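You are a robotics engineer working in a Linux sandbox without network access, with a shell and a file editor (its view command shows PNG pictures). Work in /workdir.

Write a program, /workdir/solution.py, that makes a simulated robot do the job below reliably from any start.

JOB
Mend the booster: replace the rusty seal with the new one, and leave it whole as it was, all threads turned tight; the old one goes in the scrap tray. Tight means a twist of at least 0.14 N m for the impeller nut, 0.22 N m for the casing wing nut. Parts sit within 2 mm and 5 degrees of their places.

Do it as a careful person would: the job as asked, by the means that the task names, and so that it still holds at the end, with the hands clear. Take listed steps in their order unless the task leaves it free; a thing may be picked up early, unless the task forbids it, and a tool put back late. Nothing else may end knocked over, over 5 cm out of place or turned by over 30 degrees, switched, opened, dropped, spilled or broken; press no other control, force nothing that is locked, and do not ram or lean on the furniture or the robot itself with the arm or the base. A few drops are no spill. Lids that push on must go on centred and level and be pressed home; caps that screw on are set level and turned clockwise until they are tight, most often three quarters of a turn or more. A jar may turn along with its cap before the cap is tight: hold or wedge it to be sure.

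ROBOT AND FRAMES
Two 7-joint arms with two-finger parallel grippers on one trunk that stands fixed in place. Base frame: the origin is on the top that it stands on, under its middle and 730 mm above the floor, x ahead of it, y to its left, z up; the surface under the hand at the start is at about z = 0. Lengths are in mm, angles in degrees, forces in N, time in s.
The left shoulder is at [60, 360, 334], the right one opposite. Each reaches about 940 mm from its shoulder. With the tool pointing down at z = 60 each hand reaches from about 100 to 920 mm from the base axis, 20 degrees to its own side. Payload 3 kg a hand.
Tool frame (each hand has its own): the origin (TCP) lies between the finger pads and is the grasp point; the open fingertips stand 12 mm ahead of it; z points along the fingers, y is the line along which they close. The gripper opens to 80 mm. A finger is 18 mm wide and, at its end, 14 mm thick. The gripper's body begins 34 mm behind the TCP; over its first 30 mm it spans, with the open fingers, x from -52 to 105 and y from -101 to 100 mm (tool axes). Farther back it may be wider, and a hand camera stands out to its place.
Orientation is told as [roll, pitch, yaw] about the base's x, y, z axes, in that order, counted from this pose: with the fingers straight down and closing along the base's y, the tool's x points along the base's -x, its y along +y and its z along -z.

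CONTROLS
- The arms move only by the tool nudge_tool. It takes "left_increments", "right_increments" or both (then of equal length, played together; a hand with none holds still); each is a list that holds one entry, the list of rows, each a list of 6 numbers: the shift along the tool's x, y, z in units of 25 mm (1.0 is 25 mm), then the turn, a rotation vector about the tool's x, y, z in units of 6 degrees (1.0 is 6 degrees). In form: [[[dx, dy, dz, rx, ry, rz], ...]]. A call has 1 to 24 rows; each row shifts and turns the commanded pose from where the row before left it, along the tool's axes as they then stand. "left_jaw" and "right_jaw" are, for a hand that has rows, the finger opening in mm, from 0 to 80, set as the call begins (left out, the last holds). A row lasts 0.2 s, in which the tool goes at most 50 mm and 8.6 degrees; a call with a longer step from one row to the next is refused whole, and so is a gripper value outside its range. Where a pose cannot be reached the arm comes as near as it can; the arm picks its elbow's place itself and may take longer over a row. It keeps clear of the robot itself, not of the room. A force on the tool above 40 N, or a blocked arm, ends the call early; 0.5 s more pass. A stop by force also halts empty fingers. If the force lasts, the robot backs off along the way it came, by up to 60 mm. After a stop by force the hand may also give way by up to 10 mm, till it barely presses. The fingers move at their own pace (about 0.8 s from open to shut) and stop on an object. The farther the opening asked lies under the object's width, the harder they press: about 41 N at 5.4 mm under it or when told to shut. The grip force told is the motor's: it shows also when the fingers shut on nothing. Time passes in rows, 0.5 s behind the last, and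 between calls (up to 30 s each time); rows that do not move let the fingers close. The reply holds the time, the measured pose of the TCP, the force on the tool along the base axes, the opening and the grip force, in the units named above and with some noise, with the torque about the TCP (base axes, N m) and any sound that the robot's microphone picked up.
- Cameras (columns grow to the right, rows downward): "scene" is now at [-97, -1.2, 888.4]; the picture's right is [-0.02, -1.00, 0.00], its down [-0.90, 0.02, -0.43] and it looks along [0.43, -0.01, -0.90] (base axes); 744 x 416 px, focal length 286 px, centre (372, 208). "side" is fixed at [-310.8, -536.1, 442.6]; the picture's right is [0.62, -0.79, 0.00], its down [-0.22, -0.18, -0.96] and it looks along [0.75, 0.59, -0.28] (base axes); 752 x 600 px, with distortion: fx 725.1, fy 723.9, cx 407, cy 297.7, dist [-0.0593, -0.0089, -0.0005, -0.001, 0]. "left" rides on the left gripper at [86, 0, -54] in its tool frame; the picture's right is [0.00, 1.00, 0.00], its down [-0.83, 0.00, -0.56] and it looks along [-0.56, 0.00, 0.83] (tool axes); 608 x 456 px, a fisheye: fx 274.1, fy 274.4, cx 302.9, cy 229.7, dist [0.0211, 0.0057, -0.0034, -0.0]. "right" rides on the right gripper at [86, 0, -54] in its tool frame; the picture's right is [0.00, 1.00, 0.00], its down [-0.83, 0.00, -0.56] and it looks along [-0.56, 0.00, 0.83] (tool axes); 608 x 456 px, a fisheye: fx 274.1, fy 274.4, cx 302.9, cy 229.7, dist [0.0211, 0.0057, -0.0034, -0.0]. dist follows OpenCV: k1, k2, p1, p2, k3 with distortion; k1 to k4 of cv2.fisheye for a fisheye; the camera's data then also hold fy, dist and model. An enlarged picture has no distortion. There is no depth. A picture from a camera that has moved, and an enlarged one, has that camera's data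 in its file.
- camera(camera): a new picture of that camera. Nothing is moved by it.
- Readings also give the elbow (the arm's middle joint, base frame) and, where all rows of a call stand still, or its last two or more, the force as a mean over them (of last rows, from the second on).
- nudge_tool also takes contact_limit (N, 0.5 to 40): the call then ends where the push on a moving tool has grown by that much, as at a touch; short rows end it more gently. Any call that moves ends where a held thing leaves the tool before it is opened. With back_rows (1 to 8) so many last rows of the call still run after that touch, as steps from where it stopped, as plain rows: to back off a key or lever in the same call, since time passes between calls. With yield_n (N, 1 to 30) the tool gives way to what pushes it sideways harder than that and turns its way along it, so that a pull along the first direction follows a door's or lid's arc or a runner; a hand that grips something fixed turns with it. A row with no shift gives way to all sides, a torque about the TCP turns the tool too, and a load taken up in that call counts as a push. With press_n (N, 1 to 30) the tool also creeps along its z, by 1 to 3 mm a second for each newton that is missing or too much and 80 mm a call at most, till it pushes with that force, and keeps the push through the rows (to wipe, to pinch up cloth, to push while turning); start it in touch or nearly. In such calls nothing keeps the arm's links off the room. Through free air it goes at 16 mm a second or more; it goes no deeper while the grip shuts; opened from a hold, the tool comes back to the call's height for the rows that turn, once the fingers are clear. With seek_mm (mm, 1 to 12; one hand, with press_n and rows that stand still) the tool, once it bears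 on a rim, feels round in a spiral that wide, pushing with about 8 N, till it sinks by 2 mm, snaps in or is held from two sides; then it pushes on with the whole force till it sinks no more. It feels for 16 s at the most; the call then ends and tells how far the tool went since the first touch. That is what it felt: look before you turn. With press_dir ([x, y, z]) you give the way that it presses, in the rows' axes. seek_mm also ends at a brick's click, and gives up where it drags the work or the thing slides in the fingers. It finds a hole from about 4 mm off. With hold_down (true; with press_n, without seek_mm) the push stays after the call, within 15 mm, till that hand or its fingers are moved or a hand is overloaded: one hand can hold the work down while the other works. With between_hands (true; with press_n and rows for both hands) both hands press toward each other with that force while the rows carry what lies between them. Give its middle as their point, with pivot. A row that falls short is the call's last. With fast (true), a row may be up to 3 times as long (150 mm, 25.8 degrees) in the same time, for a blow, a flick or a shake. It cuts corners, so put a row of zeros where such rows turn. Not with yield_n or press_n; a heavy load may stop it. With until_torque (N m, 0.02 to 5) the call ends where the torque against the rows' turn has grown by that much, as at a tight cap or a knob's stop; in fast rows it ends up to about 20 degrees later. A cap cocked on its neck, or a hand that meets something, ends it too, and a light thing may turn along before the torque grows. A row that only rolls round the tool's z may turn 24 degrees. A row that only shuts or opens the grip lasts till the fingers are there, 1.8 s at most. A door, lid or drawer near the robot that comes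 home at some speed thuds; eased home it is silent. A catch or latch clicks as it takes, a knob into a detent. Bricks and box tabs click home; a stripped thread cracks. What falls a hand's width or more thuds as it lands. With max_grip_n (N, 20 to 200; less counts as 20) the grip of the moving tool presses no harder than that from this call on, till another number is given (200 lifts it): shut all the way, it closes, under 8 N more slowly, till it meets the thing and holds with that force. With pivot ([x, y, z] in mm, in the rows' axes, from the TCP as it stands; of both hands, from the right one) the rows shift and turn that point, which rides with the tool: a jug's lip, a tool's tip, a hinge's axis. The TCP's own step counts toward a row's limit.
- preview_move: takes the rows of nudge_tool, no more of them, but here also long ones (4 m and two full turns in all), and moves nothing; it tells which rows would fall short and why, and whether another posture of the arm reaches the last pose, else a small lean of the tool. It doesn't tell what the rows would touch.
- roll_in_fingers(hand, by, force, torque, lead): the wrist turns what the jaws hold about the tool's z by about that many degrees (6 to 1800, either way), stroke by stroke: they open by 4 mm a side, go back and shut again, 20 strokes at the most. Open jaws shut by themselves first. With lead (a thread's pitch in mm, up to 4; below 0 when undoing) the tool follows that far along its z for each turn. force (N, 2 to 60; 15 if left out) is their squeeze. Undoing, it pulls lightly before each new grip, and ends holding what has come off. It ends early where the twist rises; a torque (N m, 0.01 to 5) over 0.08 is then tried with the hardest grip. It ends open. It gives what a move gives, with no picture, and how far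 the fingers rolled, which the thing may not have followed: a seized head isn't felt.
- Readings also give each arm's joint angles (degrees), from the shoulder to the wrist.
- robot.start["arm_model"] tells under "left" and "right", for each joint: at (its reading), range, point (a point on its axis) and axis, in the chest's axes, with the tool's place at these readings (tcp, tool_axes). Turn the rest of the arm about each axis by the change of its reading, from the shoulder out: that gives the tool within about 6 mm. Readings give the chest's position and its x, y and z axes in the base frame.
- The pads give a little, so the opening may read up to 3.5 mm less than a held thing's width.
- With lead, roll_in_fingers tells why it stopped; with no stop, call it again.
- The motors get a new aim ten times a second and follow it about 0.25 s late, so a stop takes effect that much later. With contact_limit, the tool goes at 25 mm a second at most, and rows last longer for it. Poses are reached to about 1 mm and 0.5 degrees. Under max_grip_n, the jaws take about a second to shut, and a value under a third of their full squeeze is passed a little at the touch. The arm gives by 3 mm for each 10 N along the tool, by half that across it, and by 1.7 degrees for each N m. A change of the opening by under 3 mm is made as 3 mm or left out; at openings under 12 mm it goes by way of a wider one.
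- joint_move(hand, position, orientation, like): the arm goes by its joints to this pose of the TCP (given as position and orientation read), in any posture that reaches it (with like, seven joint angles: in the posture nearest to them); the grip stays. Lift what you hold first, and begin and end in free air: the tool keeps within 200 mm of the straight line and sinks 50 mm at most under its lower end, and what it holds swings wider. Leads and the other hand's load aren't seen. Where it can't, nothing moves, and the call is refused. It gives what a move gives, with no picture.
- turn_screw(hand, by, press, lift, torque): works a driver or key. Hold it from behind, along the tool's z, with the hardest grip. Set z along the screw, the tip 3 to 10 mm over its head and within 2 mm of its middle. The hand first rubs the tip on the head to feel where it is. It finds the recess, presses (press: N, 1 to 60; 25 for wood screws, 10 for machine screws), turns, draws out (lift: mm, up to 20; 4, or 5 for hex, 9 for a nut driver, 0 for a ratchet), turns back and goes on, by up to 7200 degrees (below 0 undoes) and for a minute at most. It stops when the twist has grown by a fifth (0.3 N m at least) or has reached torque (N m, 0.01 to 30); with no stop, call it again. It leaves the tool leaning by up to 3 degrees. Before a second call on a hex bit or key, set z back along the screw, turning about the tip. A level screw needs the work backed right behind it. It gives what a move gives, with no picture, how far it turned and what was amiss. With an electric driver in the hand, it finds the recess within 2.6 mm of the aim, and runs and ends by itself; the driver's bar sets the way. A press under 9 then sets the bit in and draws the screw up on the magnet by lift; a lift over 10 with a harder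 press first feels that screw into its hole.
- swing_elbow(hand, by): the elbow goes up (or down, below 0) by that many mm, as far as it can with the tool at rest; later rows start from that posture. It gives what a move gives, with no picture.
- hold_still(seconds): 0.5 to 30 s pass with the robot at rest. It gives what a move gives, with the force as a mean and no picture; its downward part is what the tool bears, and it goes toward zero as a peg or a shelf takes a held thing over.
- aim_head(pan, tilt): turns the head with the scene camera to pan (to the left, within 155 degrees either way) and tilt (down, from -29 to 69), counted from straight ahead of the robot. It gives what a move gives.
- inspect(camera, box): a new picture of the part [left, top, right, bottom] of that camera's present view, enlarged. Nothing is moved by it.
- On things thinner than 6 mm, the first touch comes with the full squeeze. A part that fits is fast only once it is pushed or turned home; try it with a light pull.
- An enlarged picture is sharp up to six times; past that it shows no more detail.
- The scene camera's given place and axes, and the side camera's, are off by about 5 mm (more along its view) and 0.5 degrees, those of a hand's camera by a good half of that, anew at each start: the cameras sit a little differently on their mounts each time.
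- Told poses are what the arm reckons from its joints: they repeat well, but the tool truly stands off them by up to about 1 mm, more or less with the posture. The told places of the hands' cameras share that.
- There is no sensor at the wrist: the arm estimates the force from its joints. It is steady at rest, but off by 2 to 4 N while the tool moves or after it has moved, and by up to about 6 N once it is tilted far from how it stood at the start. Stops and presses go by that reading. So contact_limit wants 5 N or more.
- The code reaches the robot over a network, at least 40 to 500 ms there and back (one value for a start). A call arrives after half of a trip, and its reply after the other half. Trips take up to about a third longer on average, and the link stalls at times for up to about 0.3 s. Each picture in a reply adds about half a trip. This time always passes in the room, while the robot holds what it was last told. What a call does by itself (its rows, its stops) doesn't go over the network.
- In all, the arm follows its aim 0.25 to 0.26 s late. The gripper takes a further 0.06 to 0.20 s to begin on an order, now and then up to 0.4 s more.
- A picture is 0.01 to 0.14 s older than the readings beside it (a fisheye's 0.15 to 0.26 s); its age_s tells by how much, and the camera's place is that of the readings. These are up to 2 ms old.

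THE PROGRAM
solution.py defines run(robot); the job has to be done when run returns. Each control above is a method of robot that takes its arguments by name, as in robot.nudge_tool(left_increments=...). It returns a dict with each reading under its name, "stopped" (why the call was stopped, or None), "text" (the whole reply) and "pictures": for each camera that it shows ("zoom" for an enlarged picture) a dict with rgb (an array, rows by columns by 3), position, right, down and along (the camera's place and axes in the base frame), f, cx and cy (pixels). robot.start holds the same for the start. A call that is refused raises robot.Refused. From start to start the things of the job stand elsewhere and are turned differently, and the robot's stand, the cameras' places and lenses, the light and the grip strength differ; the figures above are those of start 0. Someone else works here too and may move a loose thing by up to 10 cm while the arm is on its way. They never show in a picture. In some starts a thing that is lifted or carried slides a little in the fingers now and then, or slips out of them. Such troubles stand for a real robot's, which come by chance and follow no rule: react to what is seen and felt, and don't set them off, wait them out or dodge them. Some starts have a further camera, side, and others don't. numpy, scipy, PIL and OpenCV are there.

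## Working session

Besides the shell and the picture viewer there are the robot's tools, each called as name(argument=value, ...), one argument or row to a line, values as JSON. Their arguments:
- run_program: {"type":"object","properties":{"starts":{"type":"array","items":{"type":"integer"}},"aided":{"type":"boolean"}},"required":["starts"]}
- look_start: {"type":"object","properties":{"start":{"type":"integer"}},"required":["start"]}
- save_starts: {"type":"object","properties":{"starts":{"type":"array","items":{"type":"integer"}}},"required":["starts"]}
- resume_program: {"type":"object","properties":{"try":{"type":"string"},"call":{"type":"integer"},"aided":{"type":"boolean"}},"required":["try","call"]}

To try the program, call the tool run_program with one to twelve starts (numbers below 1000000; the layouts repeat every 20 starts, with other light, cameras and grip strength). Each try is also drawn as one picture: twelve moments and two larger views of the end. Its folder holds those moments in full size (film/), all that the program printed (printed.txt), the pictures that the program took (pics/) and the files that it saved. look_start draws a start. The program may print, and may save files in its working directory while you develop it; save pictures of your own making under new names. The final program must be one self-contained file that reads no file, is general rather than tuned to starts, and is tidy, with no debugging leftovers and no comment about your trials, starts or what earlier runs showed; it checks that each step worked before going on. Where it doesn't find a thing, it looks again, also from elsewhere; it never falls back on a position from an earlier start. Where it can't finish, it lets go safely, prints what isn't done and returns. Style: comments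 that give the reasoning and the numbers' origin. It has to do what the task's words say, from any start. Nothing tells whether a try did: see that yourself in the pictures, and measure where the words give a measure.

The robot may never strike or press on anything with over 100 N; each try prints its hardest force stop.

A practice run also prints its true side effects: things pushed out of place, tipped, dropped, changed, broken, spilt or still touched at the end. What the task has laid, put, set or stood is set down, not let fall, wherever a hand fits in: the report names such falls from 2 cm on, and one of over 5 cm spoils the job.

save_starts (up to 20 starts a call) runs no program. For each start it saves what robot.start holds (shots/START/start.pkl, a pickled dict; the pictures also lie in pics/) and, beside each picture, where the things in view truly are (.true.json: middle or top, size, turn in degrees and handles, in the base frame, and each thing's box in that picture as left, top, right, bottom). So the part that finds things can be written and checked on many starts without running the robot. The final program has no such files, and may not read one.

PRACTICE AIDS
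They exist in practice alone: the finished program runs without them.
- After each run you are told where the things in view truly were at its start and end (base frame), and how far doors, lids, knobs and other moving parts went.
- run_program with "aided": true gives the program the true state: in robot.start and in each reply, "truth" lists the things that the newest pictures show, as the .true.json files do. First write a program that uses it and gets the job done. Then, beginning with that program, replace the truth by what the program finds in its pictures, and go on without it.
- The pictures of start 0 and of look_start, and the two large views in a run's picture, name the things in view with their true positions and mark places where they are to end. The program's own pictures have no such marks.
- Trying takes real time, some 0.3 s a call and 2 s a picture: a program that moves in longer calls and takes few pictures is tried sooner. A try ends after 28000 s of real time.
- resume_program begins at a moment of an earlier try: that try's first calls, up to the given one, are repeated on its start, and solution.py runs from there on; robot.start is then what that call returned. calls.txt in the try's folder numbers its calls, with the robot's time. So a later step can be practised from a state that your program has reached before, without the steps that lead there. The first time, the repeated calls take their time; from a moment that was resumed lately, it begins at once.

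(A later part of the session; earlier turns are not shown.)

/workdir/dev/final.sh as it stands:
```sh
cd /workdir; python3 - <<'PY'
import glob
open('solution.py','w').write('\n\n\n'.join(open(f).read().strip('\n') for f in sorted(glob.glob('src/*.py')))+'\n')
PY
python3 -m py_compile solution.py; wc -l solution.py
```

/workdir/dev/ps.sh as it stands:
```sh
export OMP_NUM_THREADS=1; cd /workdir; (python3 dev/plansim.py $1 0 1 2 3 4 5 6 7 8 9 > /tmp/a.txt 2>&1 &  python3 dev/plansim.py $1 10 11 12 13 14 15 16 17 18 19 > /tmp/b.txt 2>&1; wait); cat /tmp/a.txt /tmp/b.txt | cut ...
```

```bash
cd /workdir && time bash dev/ps.sh 3; bash dev/final.sh; python3 dev/lint.py; cp solution.py dev/bak/solution_v16.py; cp -r src dev/bak/src_v16
```

```text
0 prev 81 top 290 4s 555,-360 465,-390 420,-270 390,-375 180,-45 330,-180 | new seal lean24 c7 | repark c12
1 prev 72 top 233 5s 375,-435 495,-375 420,-285 405,-390 180,-60 540,-315 | tray lean 12 | new seal lean0 c7
2 prev 88 top 227 3s 180,0 450,-375 390,-285 210,-60 405,-105 390,-165
3 prev 72 top 290 6s 600,-300 390,-420 420,-255 450,-375 510,-330 390,-360 | tray lean 20
4 prev 141 top 290 7s 390,-420 165,15 390,-300 540,-315 195,-60 375,-150 | new seal lean35 c7 | repark c15
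5 prev 89 top 227 2s 525,-135 525,-195 420,-255 405,-45 435,-120 360,-150
6 prev 72 top 227 5s 375,-420 510,-375 390,-240 540,-315 435,-345 495,-300
7 prev 202 top 290 6s 270,240 360,240 390,-345 330,0 510,-390 300,-60 | new seal lean12 c8 | repark c13
8 prev 72 top 227 3s 390,-360 435,-60 420,-255 540,-210 210,-75 435,-120
9 prev 72 top 290 4s 540,-345 390,-45 405,-330 150,-45 360,-120 360,-195 | new seal lean0 c7
10 prev 72 top 233 5s 315,150 435,-480 390,-375 495,-435 540,-390 360,-210 | tray lean 12
11 prev 72 top 227 7s 315,210 405,210 405,-405 180,135 165,75 345,-195
12 prev 72 top 290 3s 315,255 135,-45 435,-330 330,-120 555,-375 330,-180
13 prev 72 top 233 6s 345,120 135,90 390,-420 390,150 510,-450 375,-225 | new seal lean0 c10
14 prev 72 top 227 2s 540,-210 420,-15 420,-255 495,-165 435,-120 360,-150 | new seal lean0 c6
15 prev 81 top 290 5s 405,-420 165,15 420,-255 180,-60 510,-345 540,-285 | new seal lean12 c7 | repark c22
16 prev 72 top 227 2s 480,-165 360,-75 420,-255 420,-120 330,-180 375,-135 | new seal lean0 c7
17 prev 72 top 227 4s 180,-60 495,-360 420,-270 405,-375 540,-285 465,-165
18 prev 81 top 233 7s 525,-390 390,-75 375,-300 540,-330 420,-420 480,-360 | tray lean 20 | new seal lean12 c7 | repark c15
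19 prev 72 top 290 3s 510,-330 540,-270 420,-255 405,-360 540,-195 240,-90 | new seal lean0 c9
1977 solution.py
real	0m44.631s
user	1m27.557s
sys	0m0.211s
```

run_program(
  starts=[520,530,531,532,533,534,535,536,537,538,539,540],
)

```text
start 520: the program ran to its end; ended at 1538 s after 967 calls; force stops 1, the hardest at 43 N; side effects: none; picture: runs/096_start520/film.png
truly, at the start (base frame, mm): new seal middle [329.0, 146.0, 8.0], turned -34.0 degrees; blue booster casing middle [293.0, 40.0, 116.0], turned -90.0 degrees; impeller nut middle [305.0, 40.0, 125.0], turned -90.0 degrees; casing wing nut middle [305.0, 98.0, 137.0], turned -90.0 degrees; casing wing nut middle [305.0, -18.0, 137.0], turned -90.0 degrees; scrap tray top [281.0, -105.0, 4.0], turned 35.0 degrees; booster pump leaflet middle [537.0, 45.0, 133.0], turned -99.0 degrees
truly, at the end (base frame, mm): new seal middle [305.0, 40.0, 90.0], turned 178.0 degrees; blue booster casing middle [294.0, 40.0, 116.0], turned -90.0 degrees; impeller nut middle [305.0, 40.0, 125.0], turned 70.0 degrees; casing wing nut middle [305.0, 98.0, 137.0], turned -37.0 degrees; casing wing nut middle [305.0, -18.0, 137.0], turned 38.0 degrees; rusty seal middle [282.0, -105.0, 12.0], turned -84.0 degrees; scrap tray top [281.0, -105.0, 4.0], turned 35.0 degrees; scrap tray middle [281.0, -105.0, 13.0], turned 35.0 degrees; booster pump leaflet middle [537.0, 45.0, 133.0], turned -99.0 degrees
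The booster is mended.

start 530: the program ran to its end; ended at 1807 s after 936 calls; force stops 0; side effects: none; picture: runs/096_start530/film.png
truly, at the start (base frame, mm): new seal middle [125.0, 119.0, 8.0], turned -32.0 degrees; blue booster casing middle [243.0, -10.0, 116.0], turned -90.0 degrees; impeller nut middle [255.0, -10.0, 125.0], turned -90.0 degrees; casing wing nut middle [255.0, 48.0, 137.0], turned -90.0 degrees; casing wing nut middle [255.0, -68.0, 137.0], turned -90.0 degrees; scrap tray top [258.0, -160.0, 4.0], turned -36.0 degrees; booster pump leaflet middle [494.0, -46.0, 133.0], turned -83.0 degrees
truly, at the end (base frame, mm): new seal middle [255.0, -10.0, 90.0], turned -63.0 degrees; blue booster casing middle [243.0, -10.0, 116.0], turned -90.0 degrees; impeller nut middle [255.0, -10.0, 125.0], turned 6.0 degrees; casing wing nut middle [255.0, 48.0, 137.0], turned -20.0 degrees; casing wing nut middle [255.0, -68.0, 137.0], turned 41.0 degrees; rusty seal middle [260.0, -158.0, 12.0], turned 54.0 degrees; scrap tray top [258.0, -160.0, 4.0], turned -36.0 degrees; scrap tray middle [258.0, -160.0, 13.0], turned -36.0 degrees; booster pump leaflet middle [494.0, -46.0, 133.0], turned -83.0 degrees
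The booster is mended.

start 531: the program ran to its end; ended at 1767 s after 985 calls; force stops 0; side effects: none; picture: runs/096_start531/film.png
truly, at the start (base frame, mm): new seal middle [138.0, -4.0, 8.0], turned 173.0 degrees; blue booster casing middle [293.0, 40.0, 116.0], turned -90.0 degrees; impeller nut middle [305.0, 40.0, 125.0], turned -90.0 degrees; casing wing nut middle [305.0, 98.0, 137.0], turned -90.0 degrees; casing wing nut middle [305.0, -18.0, 137.0], turned -90.0 degrees; scrap tray top [256.0, -85.0, 4.0], turned -173.0 degrees; booster pump leaflet middle [503.0, -89.0, 133.0], turned -92.0 degrees
truly, at the end (base frame, mm): new seal middle [305.0, 40.0, 90.0], turned 60.0 degrees; blue booster casing middle [293.0, 40.0, 116.0], turned -90.0 degrees; impeller nut middle [305.0, 40.0, 125.0], turned 66.0 degrees; casing wing nut middle [305.0, 98.0, 137.0], turned -29.0 degrees; casing wing nut middle [305.0, -18.0, 137.0], turned 19.0 degrees; rusty seal middle [256.0, -85.0, 12.0], turned -83.0 degrees; scrap tray top [256.0, -85.0, 4.0], turned -173.0 degrees; scrap tray middle [256.0, -85.0, 13.0], turned -173.0 degrees; booster pump leaflet middle [503.0, -89.0, 133.0], turned -92.0 degrees
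The booster is mended.

start 532: the program ran to its end; ended at 1593 s after 979 calls; force stops 0; side effects: none; picture: runs/096_start532/film.png
truly, at the start (base frame, mm): new seal middle [105.0, 128.0, 8.0], turned -45.0 degrees; blue booster casing middle [244.0, 90.0, 116.0], turned -90.0 degrees; impeller nut middle [255.0, 90.0, 125.0], turned -90.0 degrees; casing wing nut middle [255.0, 148.0, 137.0], turned -90.0 degrees; casing wing nut middle [255.0, 32.0, 137.0], turned -90.0 degrees; scrap tray top [238.0, -51.0, 4.0], turned 12.0 degrees; booster pump leaflet middle [465.0, -4.0, 133.0], turned -84.0 degrees; scrap tray middle [238.0, -51.0, 13.0], turned 12.0 degrees
truly, at the end (base frame, mm): new seal middle [255.0, 90.0, 90.0], turned -88.0 degrees; blue booster casing middle [243.0, 90.0, 116.0], turned -90.0 degrees; impeller nut middle [255.0, 90.0, 125.0], turned 72.0 degrees; casing wing nut middle [255.0, 148.0, 137.0], turned -172.0 degrees; casing wing nut middle [255.0, 32.0, 137.0], turned 29.0 degrees; rusty seal middle [239.0, -52.0, 12.0], turned -77.0 degrees; scrap tray top [238.0, -51.0, 4.0], turned 12.0 degrees; scrap tray middle [238.0, -51.0, 13.0], turned 12.0 degrees; booster pump leaflet middle [465.0, -4.0, 133.0], turned -84.0 degrees
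The booster is mended.

start 533: the program ran to its end; ended at 2135 s after 1143 calls; force stops 0; side effects: none; picture: runs/096_start533/film.png
truly, at the start (base frame, mm): new seal middle [240.0, 118.0, 8.0], turned -117.0 degrees; closed pump impeller middle [255.0, -10.0, 113.0], turned -90.0 degrees; blue booster casing middle [243.0, -10.0, 116.0], turned -90.0 degrees; impeller nut middle [255.0, -10.0, 125.0], turned -90.0 degrees; casing wing nut middle [255.0, 48.0, 137.0], turned -90.0 degrees; casing wing nut middle [255.0, -68.0, 137.0], turned -90.0 degrees; scrap tray top [279.0, -159.0, 4.0], turned 53.0 degrees; booster pump leaflet middle [528.0, -110.0, 133.0], turned -91.0 degrees; scrap tray middle [279.0, -159.0, 13.0], turned 53.0 degrees
truly, at the end (base frame, mm): new seal middle [255.0, -10.0, 90.0], turned -168.0 degrees; closed pump impeller middle [255.0, -10.0, 113.0], turned -94.0 degrees; blue booster casing middle [244.0, -10.0, 116.0], turned -90.0 degrees; impeller nut middle [255.0, -10.0, 125.0], turned -49.0 degrees; casing wing nut middle [255.0, 48.0, 137.0], turned 3.0 degrees; casing wing nut middle [255.0, -68.0, 137.0], turned 34.0 degrees; rusty seal middle [293.0, -156.0, 12.0], turned -66.0 degrees; scrap tray top [279.0, -160.0, 4.0], turned 53.0 degrees; scrap tray middle [279.0, -160.0, 13.0], turned 53.0 degrees; booster pump leaflet middle [528.0, -110.0, 133.0], turned -91.0 degrees
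Trying again: the impeller nut slipped out of the fingers.
The booster is mended.

start 534: the program ran to its end; ended at 1380 s after 905 calls; force stops 0; side effects: none; picture: runs/096_start534/film.png
truly, at the start (base frame, mm): new seal middle [428.0, 175.0, 8.0], turned -164.0 degrees; blue booster casing middle [294.0, 90.0, 116.0], turned -90.0 degrees; impeller nut middle [305.0, 90.0, 125.0], turned -90.0 degrees; casing wing nut middle [305.0, 148.0, 137.0], turned -90.0 degrees; casing wing nut middle [305.0, 32.0, 137.0], turned -90.0 degrees; scrap tray top [324.0, -66.0, 4.0], turned -126.0 degrees; booster pump leaflet middle [596.0, 168.0, 133.0], turned -97.0 degrees; scrap tray middle [324.0, -66.0, 13.0], turned -126.0 degrees
truly, at the end (base frame, mm): new seal middle [305.0, 90.0, 90.0], turned -86.0 degrees; blue booster casing middle [294.0, 90.0, 116.0], turned -90.0 degrees; impeller nut middle [305.0, 90.0, 125.0], turned 72.0 degrees; casing wing nut middle [305.0, 148.0, 137.0], turned -36.0 degrees; casing wing nut middle [305.0, 32.0, 137.0], turned 30.0 degrees; rusty seal middle [325.0, -68.0, 12.0], turned -80.0 degrees; scrap tray top [324.0, -66.0, 4.0], turned -126.0 degrees; scrap tray middle [324.0, -66.0, 13.0], turned -126.0 degrees; booster pump leaflet middle [596.0, 168.0, 133.0], turned -97.0 degrees
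The booster is mended.

start 535: the program ran to its end; ended at 1874 s after 949 calls; force stops 0; side effects: none; picture: runs/096_start535/film.png
truly, at the start (base frame, mm): new seal middle [82.0, 62.0, 8.0], turned 88.0 degrees; blue booster casing middle [293.0, 40.0, 116.0], turned -90.0 degrees; impeller nut middle [305.0, 40.0, 125.0], turned -90.0 degrees; casing wing nut middle [305.0, 98.0, 137.0], turned -90.0 degrees; casing wing nut middle [305.0, -18.0, 137.0], turned -90.0 degrees; scrap tray top [271.0, -99.0, 4.0], turned -144.0 degrees; booster pump leaflet middle [488.0, 70.0, 133.0], turned -92.0 degrees; scrap tray middle [271.0, -99.0, 13.0], turned -144.0 degrees
truly, at the end (base frame, mm): new seal middle [305.0, 40.0, 90.0], turned -36.0 degrees; blue booster casing middle [294.0, 40.0, 116.0], turned -90.0 degrees; impeller nut middle [305.0, 40.0, 125.0], turned 69.0 degrees; casing wing nut middle [305.0, 98.0, 137.0], turned -23.0 degrees; casing wing nut middle [305.0, -18.0, 137.0], turned 25.0 degrees; rusty seal middle [271.0, -98.0, 12.0], turned -84.0 degrees; scrap tray top [271.0, -99.0, 4.0], turned -144.0 degrees; scrap tray middle [271.0, -99.0, 13.0], turned -144.0 degrees; booster pump leaflet middle [488.0, 70.0, 133.0], turned -92.0 degrees
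The booster is mended.

start 536: the program ran to its end; ended at 1417 s after 929 calls; force stops 0; side effects: none; picture: runs/096_start536/film.png
truly, at the start (base frame, mm): new seal middle [313.0, 282.0, 8.0], turned 51.0 degrees; blue booster casing middle [293.0, 140.0, 116.0], turned -90.0 degrees; impeller nut middle [305.0, 140.0, 125.0], turned -90.0 degrees; casing wing nut middle [305.0, 198.0, 137.0], turned -90.0 degrees; casing wing nut middle [305.0, 82.0, 137.0], turned -90.0 degrees; scrap tray top [273.0, 2.0, 4.0], turned -11.0 degrees; booster pump leaflet middle [551.0, 156.0, 133.0], turned -75.0 degrees
truly, at the end (base frame, mm): new seal middle [305.0, 140.0, 90.0], turned 24.0 degrees; blue booster casing middle [294.0, 140.0, 116.0], turned -90.0 degrees; casing wing nut middle [305.0, 198.0, 137.0], turned -10.0 degrees; casing wing nut middle [305.0, 82.0, 137.0], turned 44.0 degrees; rusty seal middle [273.0, 1.0, 12.0], turned -71.0 degrees; scrap tray top [273.0, 2.0, 4.0], turned -11.0 degrees; scrap tray middle [273.0, 2.0, 13.0], turned -11.0 degrees; booster pump leaflet middle [551.0, 156.0, 133.0], turned -75.0 degrees
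The booster is mended.

start 537: the program ran to its end; ended at 1715 s after 911 calls; force stops 1, the hardest at 54 N; side effects: none; picture: runs/096_start537/film.png
truly, at the start (base frame, mm): new seal middle [423.0, -110.0, 8.0], turned -15.0 degrees; blue booster casing middle [293.0, -10.0, 116.0], turned -90.0 degrees; casing wing nut middle [305.0, 48.0, 137.0], turned -90.0 degrees; casing wing nut middle [305.0, -68.0, 137.0], turned -90.0 degrees; scrap tray top [316.0, -159.0, 4.0], turned -130.0 degrees; booster pump leaflet middle [595.0, 47.0, 133.0], turned -82.0 degrees; scrap tray middle [316.0, -159.0, 13.0], turned -130.0 degrees; cream cooling fan middle [425.0, -635.0, 10.0], turned -90.0 degrees
truly, at the end (base frame, mm): new seal middle [305.0, -10.0, 90.0], turned 66.0 degrees; blue booster casing middle [293.0, -10.0, 116.0], turned -90.0 degrees; casing wing nut middle [305.0, 48.0, 137.0], turned -24.0 degrees; casing wing nut middle [305.0, -68.0, 137.0], turned 27.0 degrees; rusty seal middle [318.0, -159.0, 12.0], turned -101.0 degrees; scrap tray top [316.0, -159.0, 4.0], turned -130.0 degrees; scrap tray middle [316.0, -159.0, 13.0], turned -130.0 degrees; booster pump leaflet middle [595.0, 47.0, 133.0], turned -82.0 degrees
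The booster is mended.

start 538: the program ran to its end; ended at 1623 s after 949 calls; force stops 0; side effects: none; picture: runs/096_start538/film.png
truly, at the start (base frame, mm): new seal middle [103.0, 55.0, 8.0], turned 4.0 degrees; blue booster casing middle [243.0, -10.0, 116.0], turned -90.0 degrees; impeller nut middle [255.0, -10.0, 125.0], turned -90.0 degrees; casing wing nut middle [255.0, 48.0, 137.0], turned -90.0 degrees; casing wing nut middle [255.0, -68.0, 137.0], turned -90.0 degrees; scrap tray top [235.0, -210.0, 4.0], turned -90.0 degrees; booster pump leaflet middle [538.0, -27.0, 133.0], turned -82.0 degrees
truly, at the end (base frame, mm): new seal middle [255.0, -10.0, 90.0], turned -89.0 degrees; blue booster casing middle [243.0, -10.0, 116.0], turned -90.0 degrees; impeller nut middle [255.0, -10.0, 125.0], turned 71.0 degrees; casing wing nut middle [255.0, 48.0, 137.0], turned -11.0 degrees; casing wing nut middle [255.0, -68.0, 137.0], turned 35.0 degrees; rusty seal middle [247.0, -210.0, 12.0], turned 15.0 degrees; scrap tray top [235.0, -210.0, 4.0], turned -90.0 degrees; scrap tray middle [235.0, -210.0, 13.0], turned -90.0 degrees; booster pump leaflet middle [538.0, -27.0, 133.0], turned -82.0 degrees
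The booster is mended.

start 539: the program ran to its end; ended at 1489 s after 961 calls; force stops 0; side effects: none; picture: runs/096_start539/film.png
truly, at the start (base frame, mm): new seal middle [406.0, 152.0, 8.0], turned -45.0 degrees; blue booster casing middle [293.0, 40.0, 116.0], turned -90.0 degrees; impeller nut middle [305.0, 40.0, 125.0], turned -90.0 degrees; casing wing nut middle [305.0, 98.0, 137.0], turned -90.0 degrees; casing wing nut middle [305.0, -18.0, 137.0], turned -90.0 degrees; scrap tray top [339.0, -108.0, 4.0], turned 69.0 degrees; booster pump leaflet middle [563.0, 102.0, 133.0], turned -96.0 degrees; scrap tray middle [339.0, -108.0, 13.0], turned 69.0 degrees
truly, at the end (base frame, mm): new seal middle [305.0, 40.0, 90.0], turned 36.0 degrees; blue booster casing middle [293.0, 40.0, 116.0], turned -90.0 degrees; impeller nut middle [305.0, 40.0, 125.0], turned 70.0 degrees; casing wing nut middle [305.0, 98.0, 137.0], turned -14.0 degrees; casing wing nut middle [305.0, -18.0, 137.0], turned 23.0 degrees; rusty seal middle [339.0, -108.0, 12.0], turned -96.0 degrees; scrap tray top [339.0, -108.0, 4.0], turned 69.0 degrees; scrap tray middle [339.0, -108.0, 13.0], turned 69.0 degrees; booster pump leaflet middle [563.0, 102.0, 133.0], turned -96.0 degrees
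Trying again: the impeller nut has slid in the fingers.
The booster is mended.

start 540: the program ran to its end; ended at 1682 s after 1034 calls; force stops 1, the hardest at 40 N; side effects: none; picture: runs/096_start540/film.png
truly, at the start (base frame, mm): new seal middle [329.0, 146.0, 8.0], turned -34.0 degrees; closed pump impeller middle [305.0, 40.0, 113.0], turned -90.0 degrees; blue booster casing middle [293.0, 40.0, 116.0], turned -90.0 degrees; impeller nut middle [305.0, 40.0, 125.0], turned -90.0 degrees; casing wing nut middle [305.0, 98.0, 137.0], turned -90.0 degrees; casing wing nut middle [305.0, -18.0, 137.0], turned -90.0 degrees; scrap tray top [281.0, -105.0, 4.0], turned 35.0 degrees; booster pump leaflet middle [537.0, 45.0, 133.0], turned -99.0 degrees
truly, at the end (base frame, mm): new seal middle [305.0, 40.0, 90.0], turned 173.0 degrees; closed pump impeller middle [305.0, 40.0, 113.0], turned -89.0 degrees; blue booster casing middle [294.0, 40.0, 116.0], turned -90.0 degrees; impeller nut middle [305.0, 40.0, 125.0], turned 74.0 degrees; casing wing nut middle [305.0, 98.0, 137.0], turned -28.0 degrees; casing wing nut middle [305.0, -18.0, 137.0], turned 37.0 degrees; rusty seal middle [282.0, -104.0, 12.0], turned -84.0 degrees; scrap tray top [281.0, -105.0, 4.0], turned 35.0 degrees; scrap tray middle [281.0, -105.0, 13.0], turned 35.0 degrees; booster pump leaflet middle [537.0, 45.0, 133.0], turned -99.0 degrees
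Trying again: the impeller nut has slid in the fingers.
The booster is mended.
```

```bash
cd /workdir; ls runs/096_start537; for s in 520 537 540; do echo == $s; grep -n -i -B2 -A2 "force\|stop" runs/096_start$s/calls.txt | cut -c1-220 | head -30; done; ls runs/096_start537/pics | head -5; ls runs/096_start537/pics | wc -l
```

```text
calls.txt
film
film.png
pics
printed.txt
solution.py
== 520
== 537
== 540
000_left.json
000_left.png
000_right.json
000_right.png
000_scene.json
140
```

View /workdir/runs/096_start533/film.png

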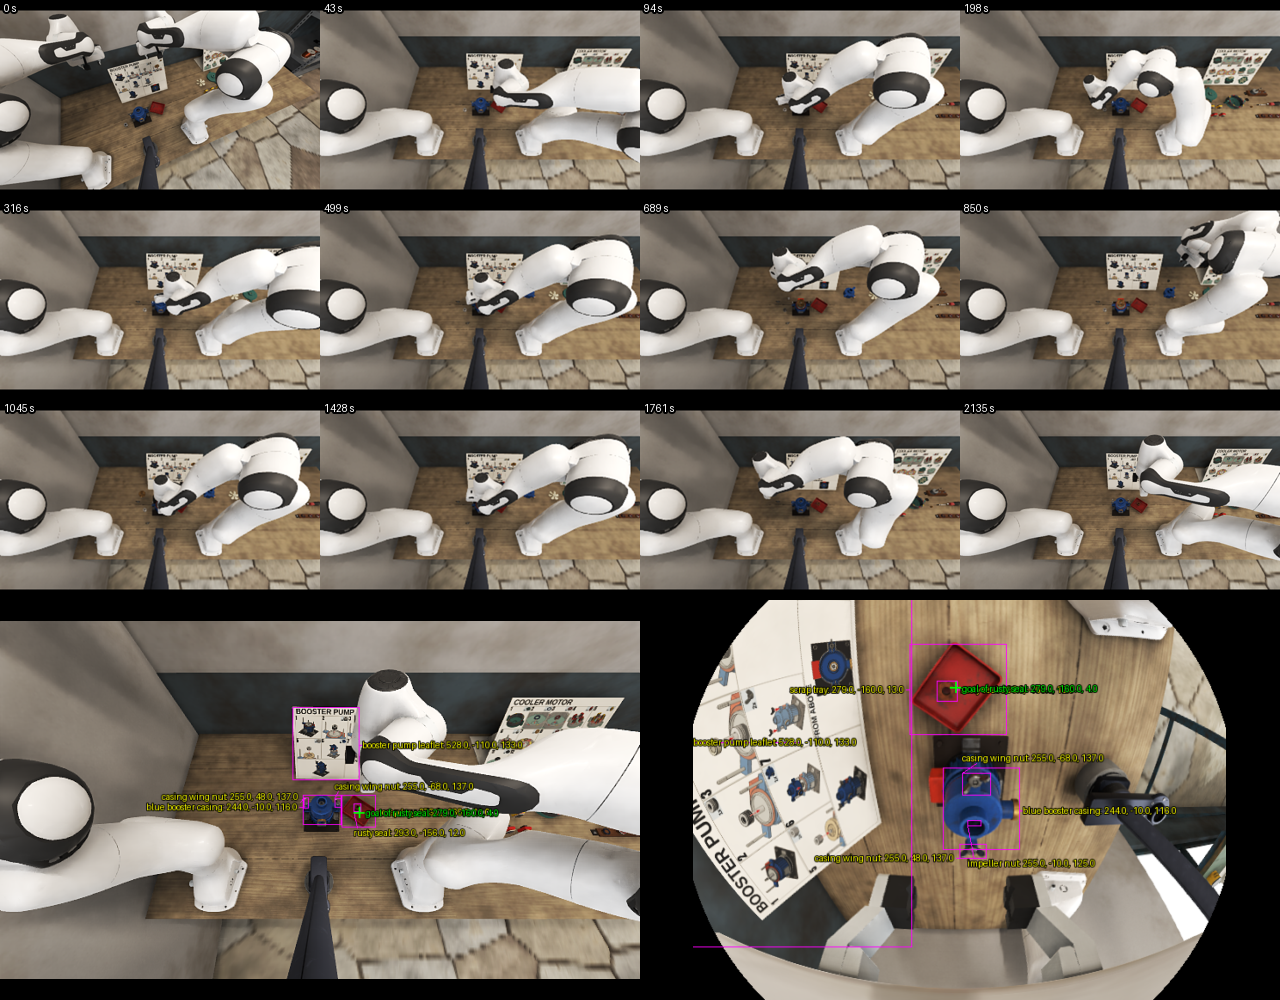

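```bash
cd /workdir && cat dev/devtools.py; cat dev/sl.sh; for f in runs/050_*/log.txt runs/052_*/log.txt runs/058_*/log.txt runs/059_*/log.txt runs/060_*/log.txt runs/073_*/log.txt; do grep -H -i "force on\|above 40\|overload\|N on the" $f | cut -c1-260; done | head -30
```

```text
# ---- development only
import builtins, json, pickle
_log = open('log.txt', 'w')
def log(*a):
    builtins.print(*[np.round(x, 2) if isinstance(x, (np.ndarray, float)) else x for x in a], file=_log, flush=True)
np.set_printoptions(suppress=True, linewidth=200)
def extra(rep):
    return ' | '.join(l for l in rep['text'].split('\n') if not l.startswith(('time_s','left_','right_','chest ','head pan','left joints','right joints','stops so far','stopped in','hardest press')))
class Spy:
    def __init__(s, robot):
        s.r = robot; s.start = robot.start; s.Refused = robot.Refused; s.n = 0; s.truth = {}; s.note(robot.start); s.pics = []
    def note(s, rep):
        seen = {}
        for t in rep.get('truth', []) or []: seen.setdefault(t['name'], []).append(t)
        s.truth.update(seen); s.seen = seen
    def __getattr__(s, name):
        def call(**kw):
            s.n += 1
            rep = getattr(s.r, name)(**kw)
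            if rep.get('pictures'):
                s.note(rep)
                log('  #%d %s %s' % (s.n, name, kw.get('camera')))
                s.pics.append({'n': s.n, 'tag': getattr(Spy, 'tag', ''), 'truth': rep.get('truth'), 'cam': kw.get('camera'), 'box': kw.get('box'),
                               'read': {k: v for k, v in rep.items() if k.startswith(('left_', 'right_'))},
                               'pic': [{k: (np.asarray(v).tolist() if k != 'model' else v) for k, v in p.items() if k != 'rgb'} for p in rep['pictures'].values()][0]})
                json.dump(s.pics, open('pics.json', 'w'))
            elif name == 'preview_move':
                log('  #%d preview' % s.n, rep['text'][:300].replace('\n', ' | '))
            else:
                h = 'left' if 'left_increments' in kw or kw.get('hand') == 'left' else 'right'
                o = {k: v for k, v in kw.items() if 'incr' not in k}
                log('  #%d t%.0f' % (s.n, rep['time_s']), name[:5], h[0], len(kw.get(h + '_increments', [[]])[0]), ' '.join('%s=%s' % (k.replace(h + '_', ''), v) for k, v in o.items()), rep[h + '_position'], rep[h + '_orientation'], 'F', rep[h + '_ft_force'], 'Mz', rep[h + '_moment'][2], 'op', rep[h + '_opening'], 'g', rep[h + '_gripper_force'], 'q', [round(q) for q in rep[h + '_joint angles']], 'el', [round(q) for q in rep[h + '_elbow']], (rep["stopped"] or "")[14:].replace("the force on the tool changed by as much as was asked","TOUCH").replace("the commanded pose","cmd").replace(" (right hand)","")[:150], extra(rep)[:250])
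            return rep
        return call
#!/bin/bash
# short log: drop joints, orientation, previews
sed -E 's/ q \[[^]]*\] el \[[^]]*\]//; s/nudge r //; s/contact_limit/cl/; s/; cmd now lies on the row.s line, as far along as the tool got//' "$1" | grep -v -e 'inspect' -e 'every row is in reach' | cut -c1-${2:-170}
runs/050_start417/log.txt:  #360 t664 nudge r 23 contact_limit=30.0 [304.6, -9.9, 110.4] [0.0, 0.1, 90.3] F [0.3, 0.7, 0.5] Mz 0.09 op 15.8 g 0.0 q [28, 7, 25, 151, -7, 23, -30] el [141, -276, 639]  21: the force on the tool passed its limit at 56 N (the readi
runs/052_start426/log.txt:  #340 t610 nudge r 14  [305.0, -60.7, 132.0] [0.0, 0.0, 89.9] F [0.0, -3.0, -1.5] Mz -0.24 op 7.3 g 32.6 q [51, -3, -1, 159, 0, 25, -39] el [101, -310, 654]  12: the force on the tool passed its limit at 52 N (the readings are from a
runs/052_start426/log.txt:  #341 t610 nudge r 4  [305.0, -60.7, 132.0] [0.0, 0.0, 89.9] F [1.6, -1.5, -2.1] Mz -0.27 op 7.3 g 32.6 q [51, -3, -1, 159, 0, 25, -39] el [101, -310, 654]  2: the force on the tool passed its limit at 51 N (the readings are from aft
runs/052_start426/log.txt:PRINT Trying again: the arm was stopped as it rose (stopped in row 2 (right hand): the force on the tool passed its limit at 51 N (the readings are from after the stop); the commanded pose is now the measured one).
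runs/052_start426/log.txt:  #342 t611 nudge r 4  [305.0, -60.7, 132.0] [0.0, 0.0, 89.9] F [1.0, -1.5, -1.0] Mz -0.18 op 7.3 g 31.8 q [51, -3, -1, 159, 0, 25, -39] el [101, -310, 654]  2: the force on the tool passed its limit at 51 N (the readings are from aft
runs/052_start426/log.txt:PRINT Trying again: the arm was stopped as it rose (stopped in row 2 (right hand): the force on the tool passed its limit at 51 N (the readings are from after the stop); the commanded pose is now the measured one).
runs/052_start426/log.txt:  #343 t612 nudge r 4  [305.0, -60.7, 132.1] [0.0, 0.0, 89.9] F [1.0, -1.2, -1.8] Mz -0.15 op 7.3 g 32.5 q [51, -3, 0, 159, 0, 25, -39] el [101, -310, 654]  2: the force on the tool passed its limit at 53 N (the readings are from afte
runs/052_start426/log.txt:PRINT Trying again: the arm was stopped as it rose (stopped in row 2 (right hand): the force on the tool passed its limit at 53 N (the readings are from after the stop); the commanded pose is now the measured one).
runs/052_start426/log.txt:  #344 t613 nudge r 4  [305.0, -60.7, 132.2] [0.0, 0.0, 89.9] F [2.1, -0.4, -2.5] Mz -0.27 op 7.3 g 31.8 q [51, -3, 0, 159, 0, 25, -39] el [101, -310, 654]  2: the force on the tool passed its limit at 55 N (the readings are from afte
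runs/052_start426/log.txt:PRINT Trying again: the arm was stopped as it rose (stopped in row 2 (right hand): the force on the tool passed its limit at 55 N (the readings are from after the stop); the commanded pose is now the measured one).
runs/052_start426/log.txt:  #345 t614 nudge r 6  [305.0, -60.8, 132.4] [0.0, 0.1, 89.9] F [0.8, -0.9, -0.9] Mz -0.2 op 7.5 g 31.9 q [51, -3, 0, 159, 0, 25, -39] el [101, -311, 654]  2: the force on the tool passed its limit at 56 N (the readings are from after
runs/052_start428/log.txt:  #304 t552 nudge r 4  [304.7, 40.9, 131.0] [0.0, 0.1, 90.2] F [-0.3, -0.4, 0.1] Mz -0.5 op 7.3 g 34.3 q [64, 8, -5, 143, 2, 29, -33] el [121, -251, 636]  2: the force on the tool passed its limit at 48 N (the readings are from after 
runs/052_start428/log.txt:PRINT Trying again: the arm was stopped as it rose (stopped in row 2 (right hand): the force on the tool passed its limit at 48 N (the readings are from after the stop); the commanded pose is now the measured one).
runs/052_start428/log.txt:  #305 t553 nudge r 4  [304.6, 40.9, 131.0] [0.0, 0.1, 90.2] F [-0.6, -0.7, -0.1] Mz -0.41 op 7.3 g 34.0 q [64, 8, -5, 143, 2, 29, -33] el [122, -251, 636]  2: the force on the tool passed its limit at 49 N (the readings are from afte
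runs/052_start428/log.txt:PRINT Trying again: the arm was stopped as it rose (stopped in row 2 (right hand): the force on the tool passed its limit at 49 N (the readings are from after the stop); the commanded pose is now the measured one).
runs/052_start428/log.txt:  #306 t554 nudge r 4  [304.7, 40.9, 131.0] [0.0, 0.1, 90.2] F [-0.1, -0.4, -0.3] Mz -0.5 op 7.3 g 33.6 q [64, 8, -5, 143, 1, 29, -33] el [122, -251, 636]  2: the force on the tool passed its limit at 47 N (the readings are from after
runs/052_start428/log.txt:PRINT Trying again: the arm was stopped as it rose (stopped in row 2 (right hand): the force on the tool passed its limit at 47 N (the readings are from after the stop); the commanded pose is now the measured one).
runs/052_start428/log.txt:  #307 t555 nudge r 4  [304.7, 40.9, 131.1] [0.0, 0.1, 90.2] F [0.4, 0.0, -0.3] Mz -0.51 op 7.3 g 33.8 q [64, 8, -5, 143, 1, 29, -33] el [122, -251, 636]  2: the force on the tool passed its limit at 52 N (the readings are from after 
runs/052_start428/log.txt:PRINT Trying again: the arm was stopped as it rose (stopped in row 2 (right hand): the force on the tool passed its limit at 52 N (the readings are from after the stop); the commanded pose is now the measured one).
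runs/052_start428/log.txt:  #308 t556 nudge r 6  [304.4, 40.5, 131.7] [0.0, 0.2, 90.2] F [0.6, 1.0, 0.2] Mz -0.44 op 7.3 g 34.0 q [64, 8, -5, 143, 1, 29, -32] el [122, -252, 636]  2: the force on the tool passed its limit at 57 N (the readings are from after t
runs/052_start432/log.txt:  #301 t539 nudge r 10 contact_limit=6 [330.6, -180.4, 15.3] [-0.2, 0.5, 20.0] F [-0.7, 1.2, -0.3] Mz -0.01 op 21.0 g 26.3 q [31, 18, -2, 164, -21, -2, 29] el [212, -274, 610]  9: the force on the tool passed its limit at 40 N (the re
runs/052_start435/log.txt:  #1618 t869 nudge r 17 contact_limit=30.0 [305.0, 39.8, 110.3] [0.0, 0.3, 90.3] F [-0.1, -2.4, 6.4] Mz 0.09 op 16.0 g 0.5 q [29, 13, 28, 143, -14, 26, -22] el [164, -258, 626]  14: the force on the tool passed its limit at 40 N (the 
runs/058_start449/log.txt:  #708 t1151 nudge r 7 contact_limit=6 [255.0, 97.7, 149.8] [0.4, 0.0, -108.1] F [0.5, -0.1, 0.6] Mz 0.08 op 14.7 g 36.8 q [53, 9, 14, 138, -5, 33, -182] el [122, -245, 633]  3: the force on the tool passed its limit at 40 N (the read
runs/058_start450/log.txt:  #472 t875 nudge r 11 contact_limit=6 [255.2, -10.2, 143.0] [0.0, 0.1, -114.2] F [-0.6, 0.1, -0.9] Mz 0.06 op 18.3 g 35.0 q [72, -3, -12, 156, -2, 27, -184] el [95, -306, 654]  8: the force on the tool passed its limit at 40 N (the r
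runs/058_start457/log.txt:  #346 t670 nudge r 19 contact_limit=28.0 [305.6, -8.2, 115.1] [0.0, 0.1, 90.1] F [1.3, 1.3, 1.7] Mz 0.28 op 27.3 g 28.9 q [41, 6, 14, 151, -3, 24, -33] el [131, -273, 641]  18: the force on the tool passed its limit at 40 N (the read
runs/058_start457/log.txt:  #351 t683 nudge r 24 contact_limit=30.0 [305.4, -10.0, 132.5] [0.3, 0.5, 90.1] F [-2.8, 0.2, 2.7] Mz 0.14 op 16.4 g 0.2 q [40, 2, 14, 151, -1, 27, -34] el [118, -284, 646]  10: the force on the tool passed its limit at 42 N (the rea
runs/059_start464/log.txt:  #443 t770 nudge r 20 contact_limit=28.0 [305.6, 40.0, 115.1] [-0.3, -0.3, 89.9] F [0.4, -0.2, 0.1] Mz 0.0 op 27.4 g 36.3 q [15, 14, 41, 143, -20, 27, -17] el [178, -273, 626]  18: the force on the tool passed its limit at 40 N (the 
runs/060_start483/log.txt:  #352 t728 nudge r 18 contact_limit=30.0 [255.0, -8.9, 110.2] [0.3, 0.0, 89.7] F [0.3, -0.5, 2.3] Mz 0.23 op 15.6 g 0.1 q [59, 3, 2, 156, 0, 21, -29] el [108, -275, 646]  11: the force on the tool passed its limit at 40 N (the readin
```

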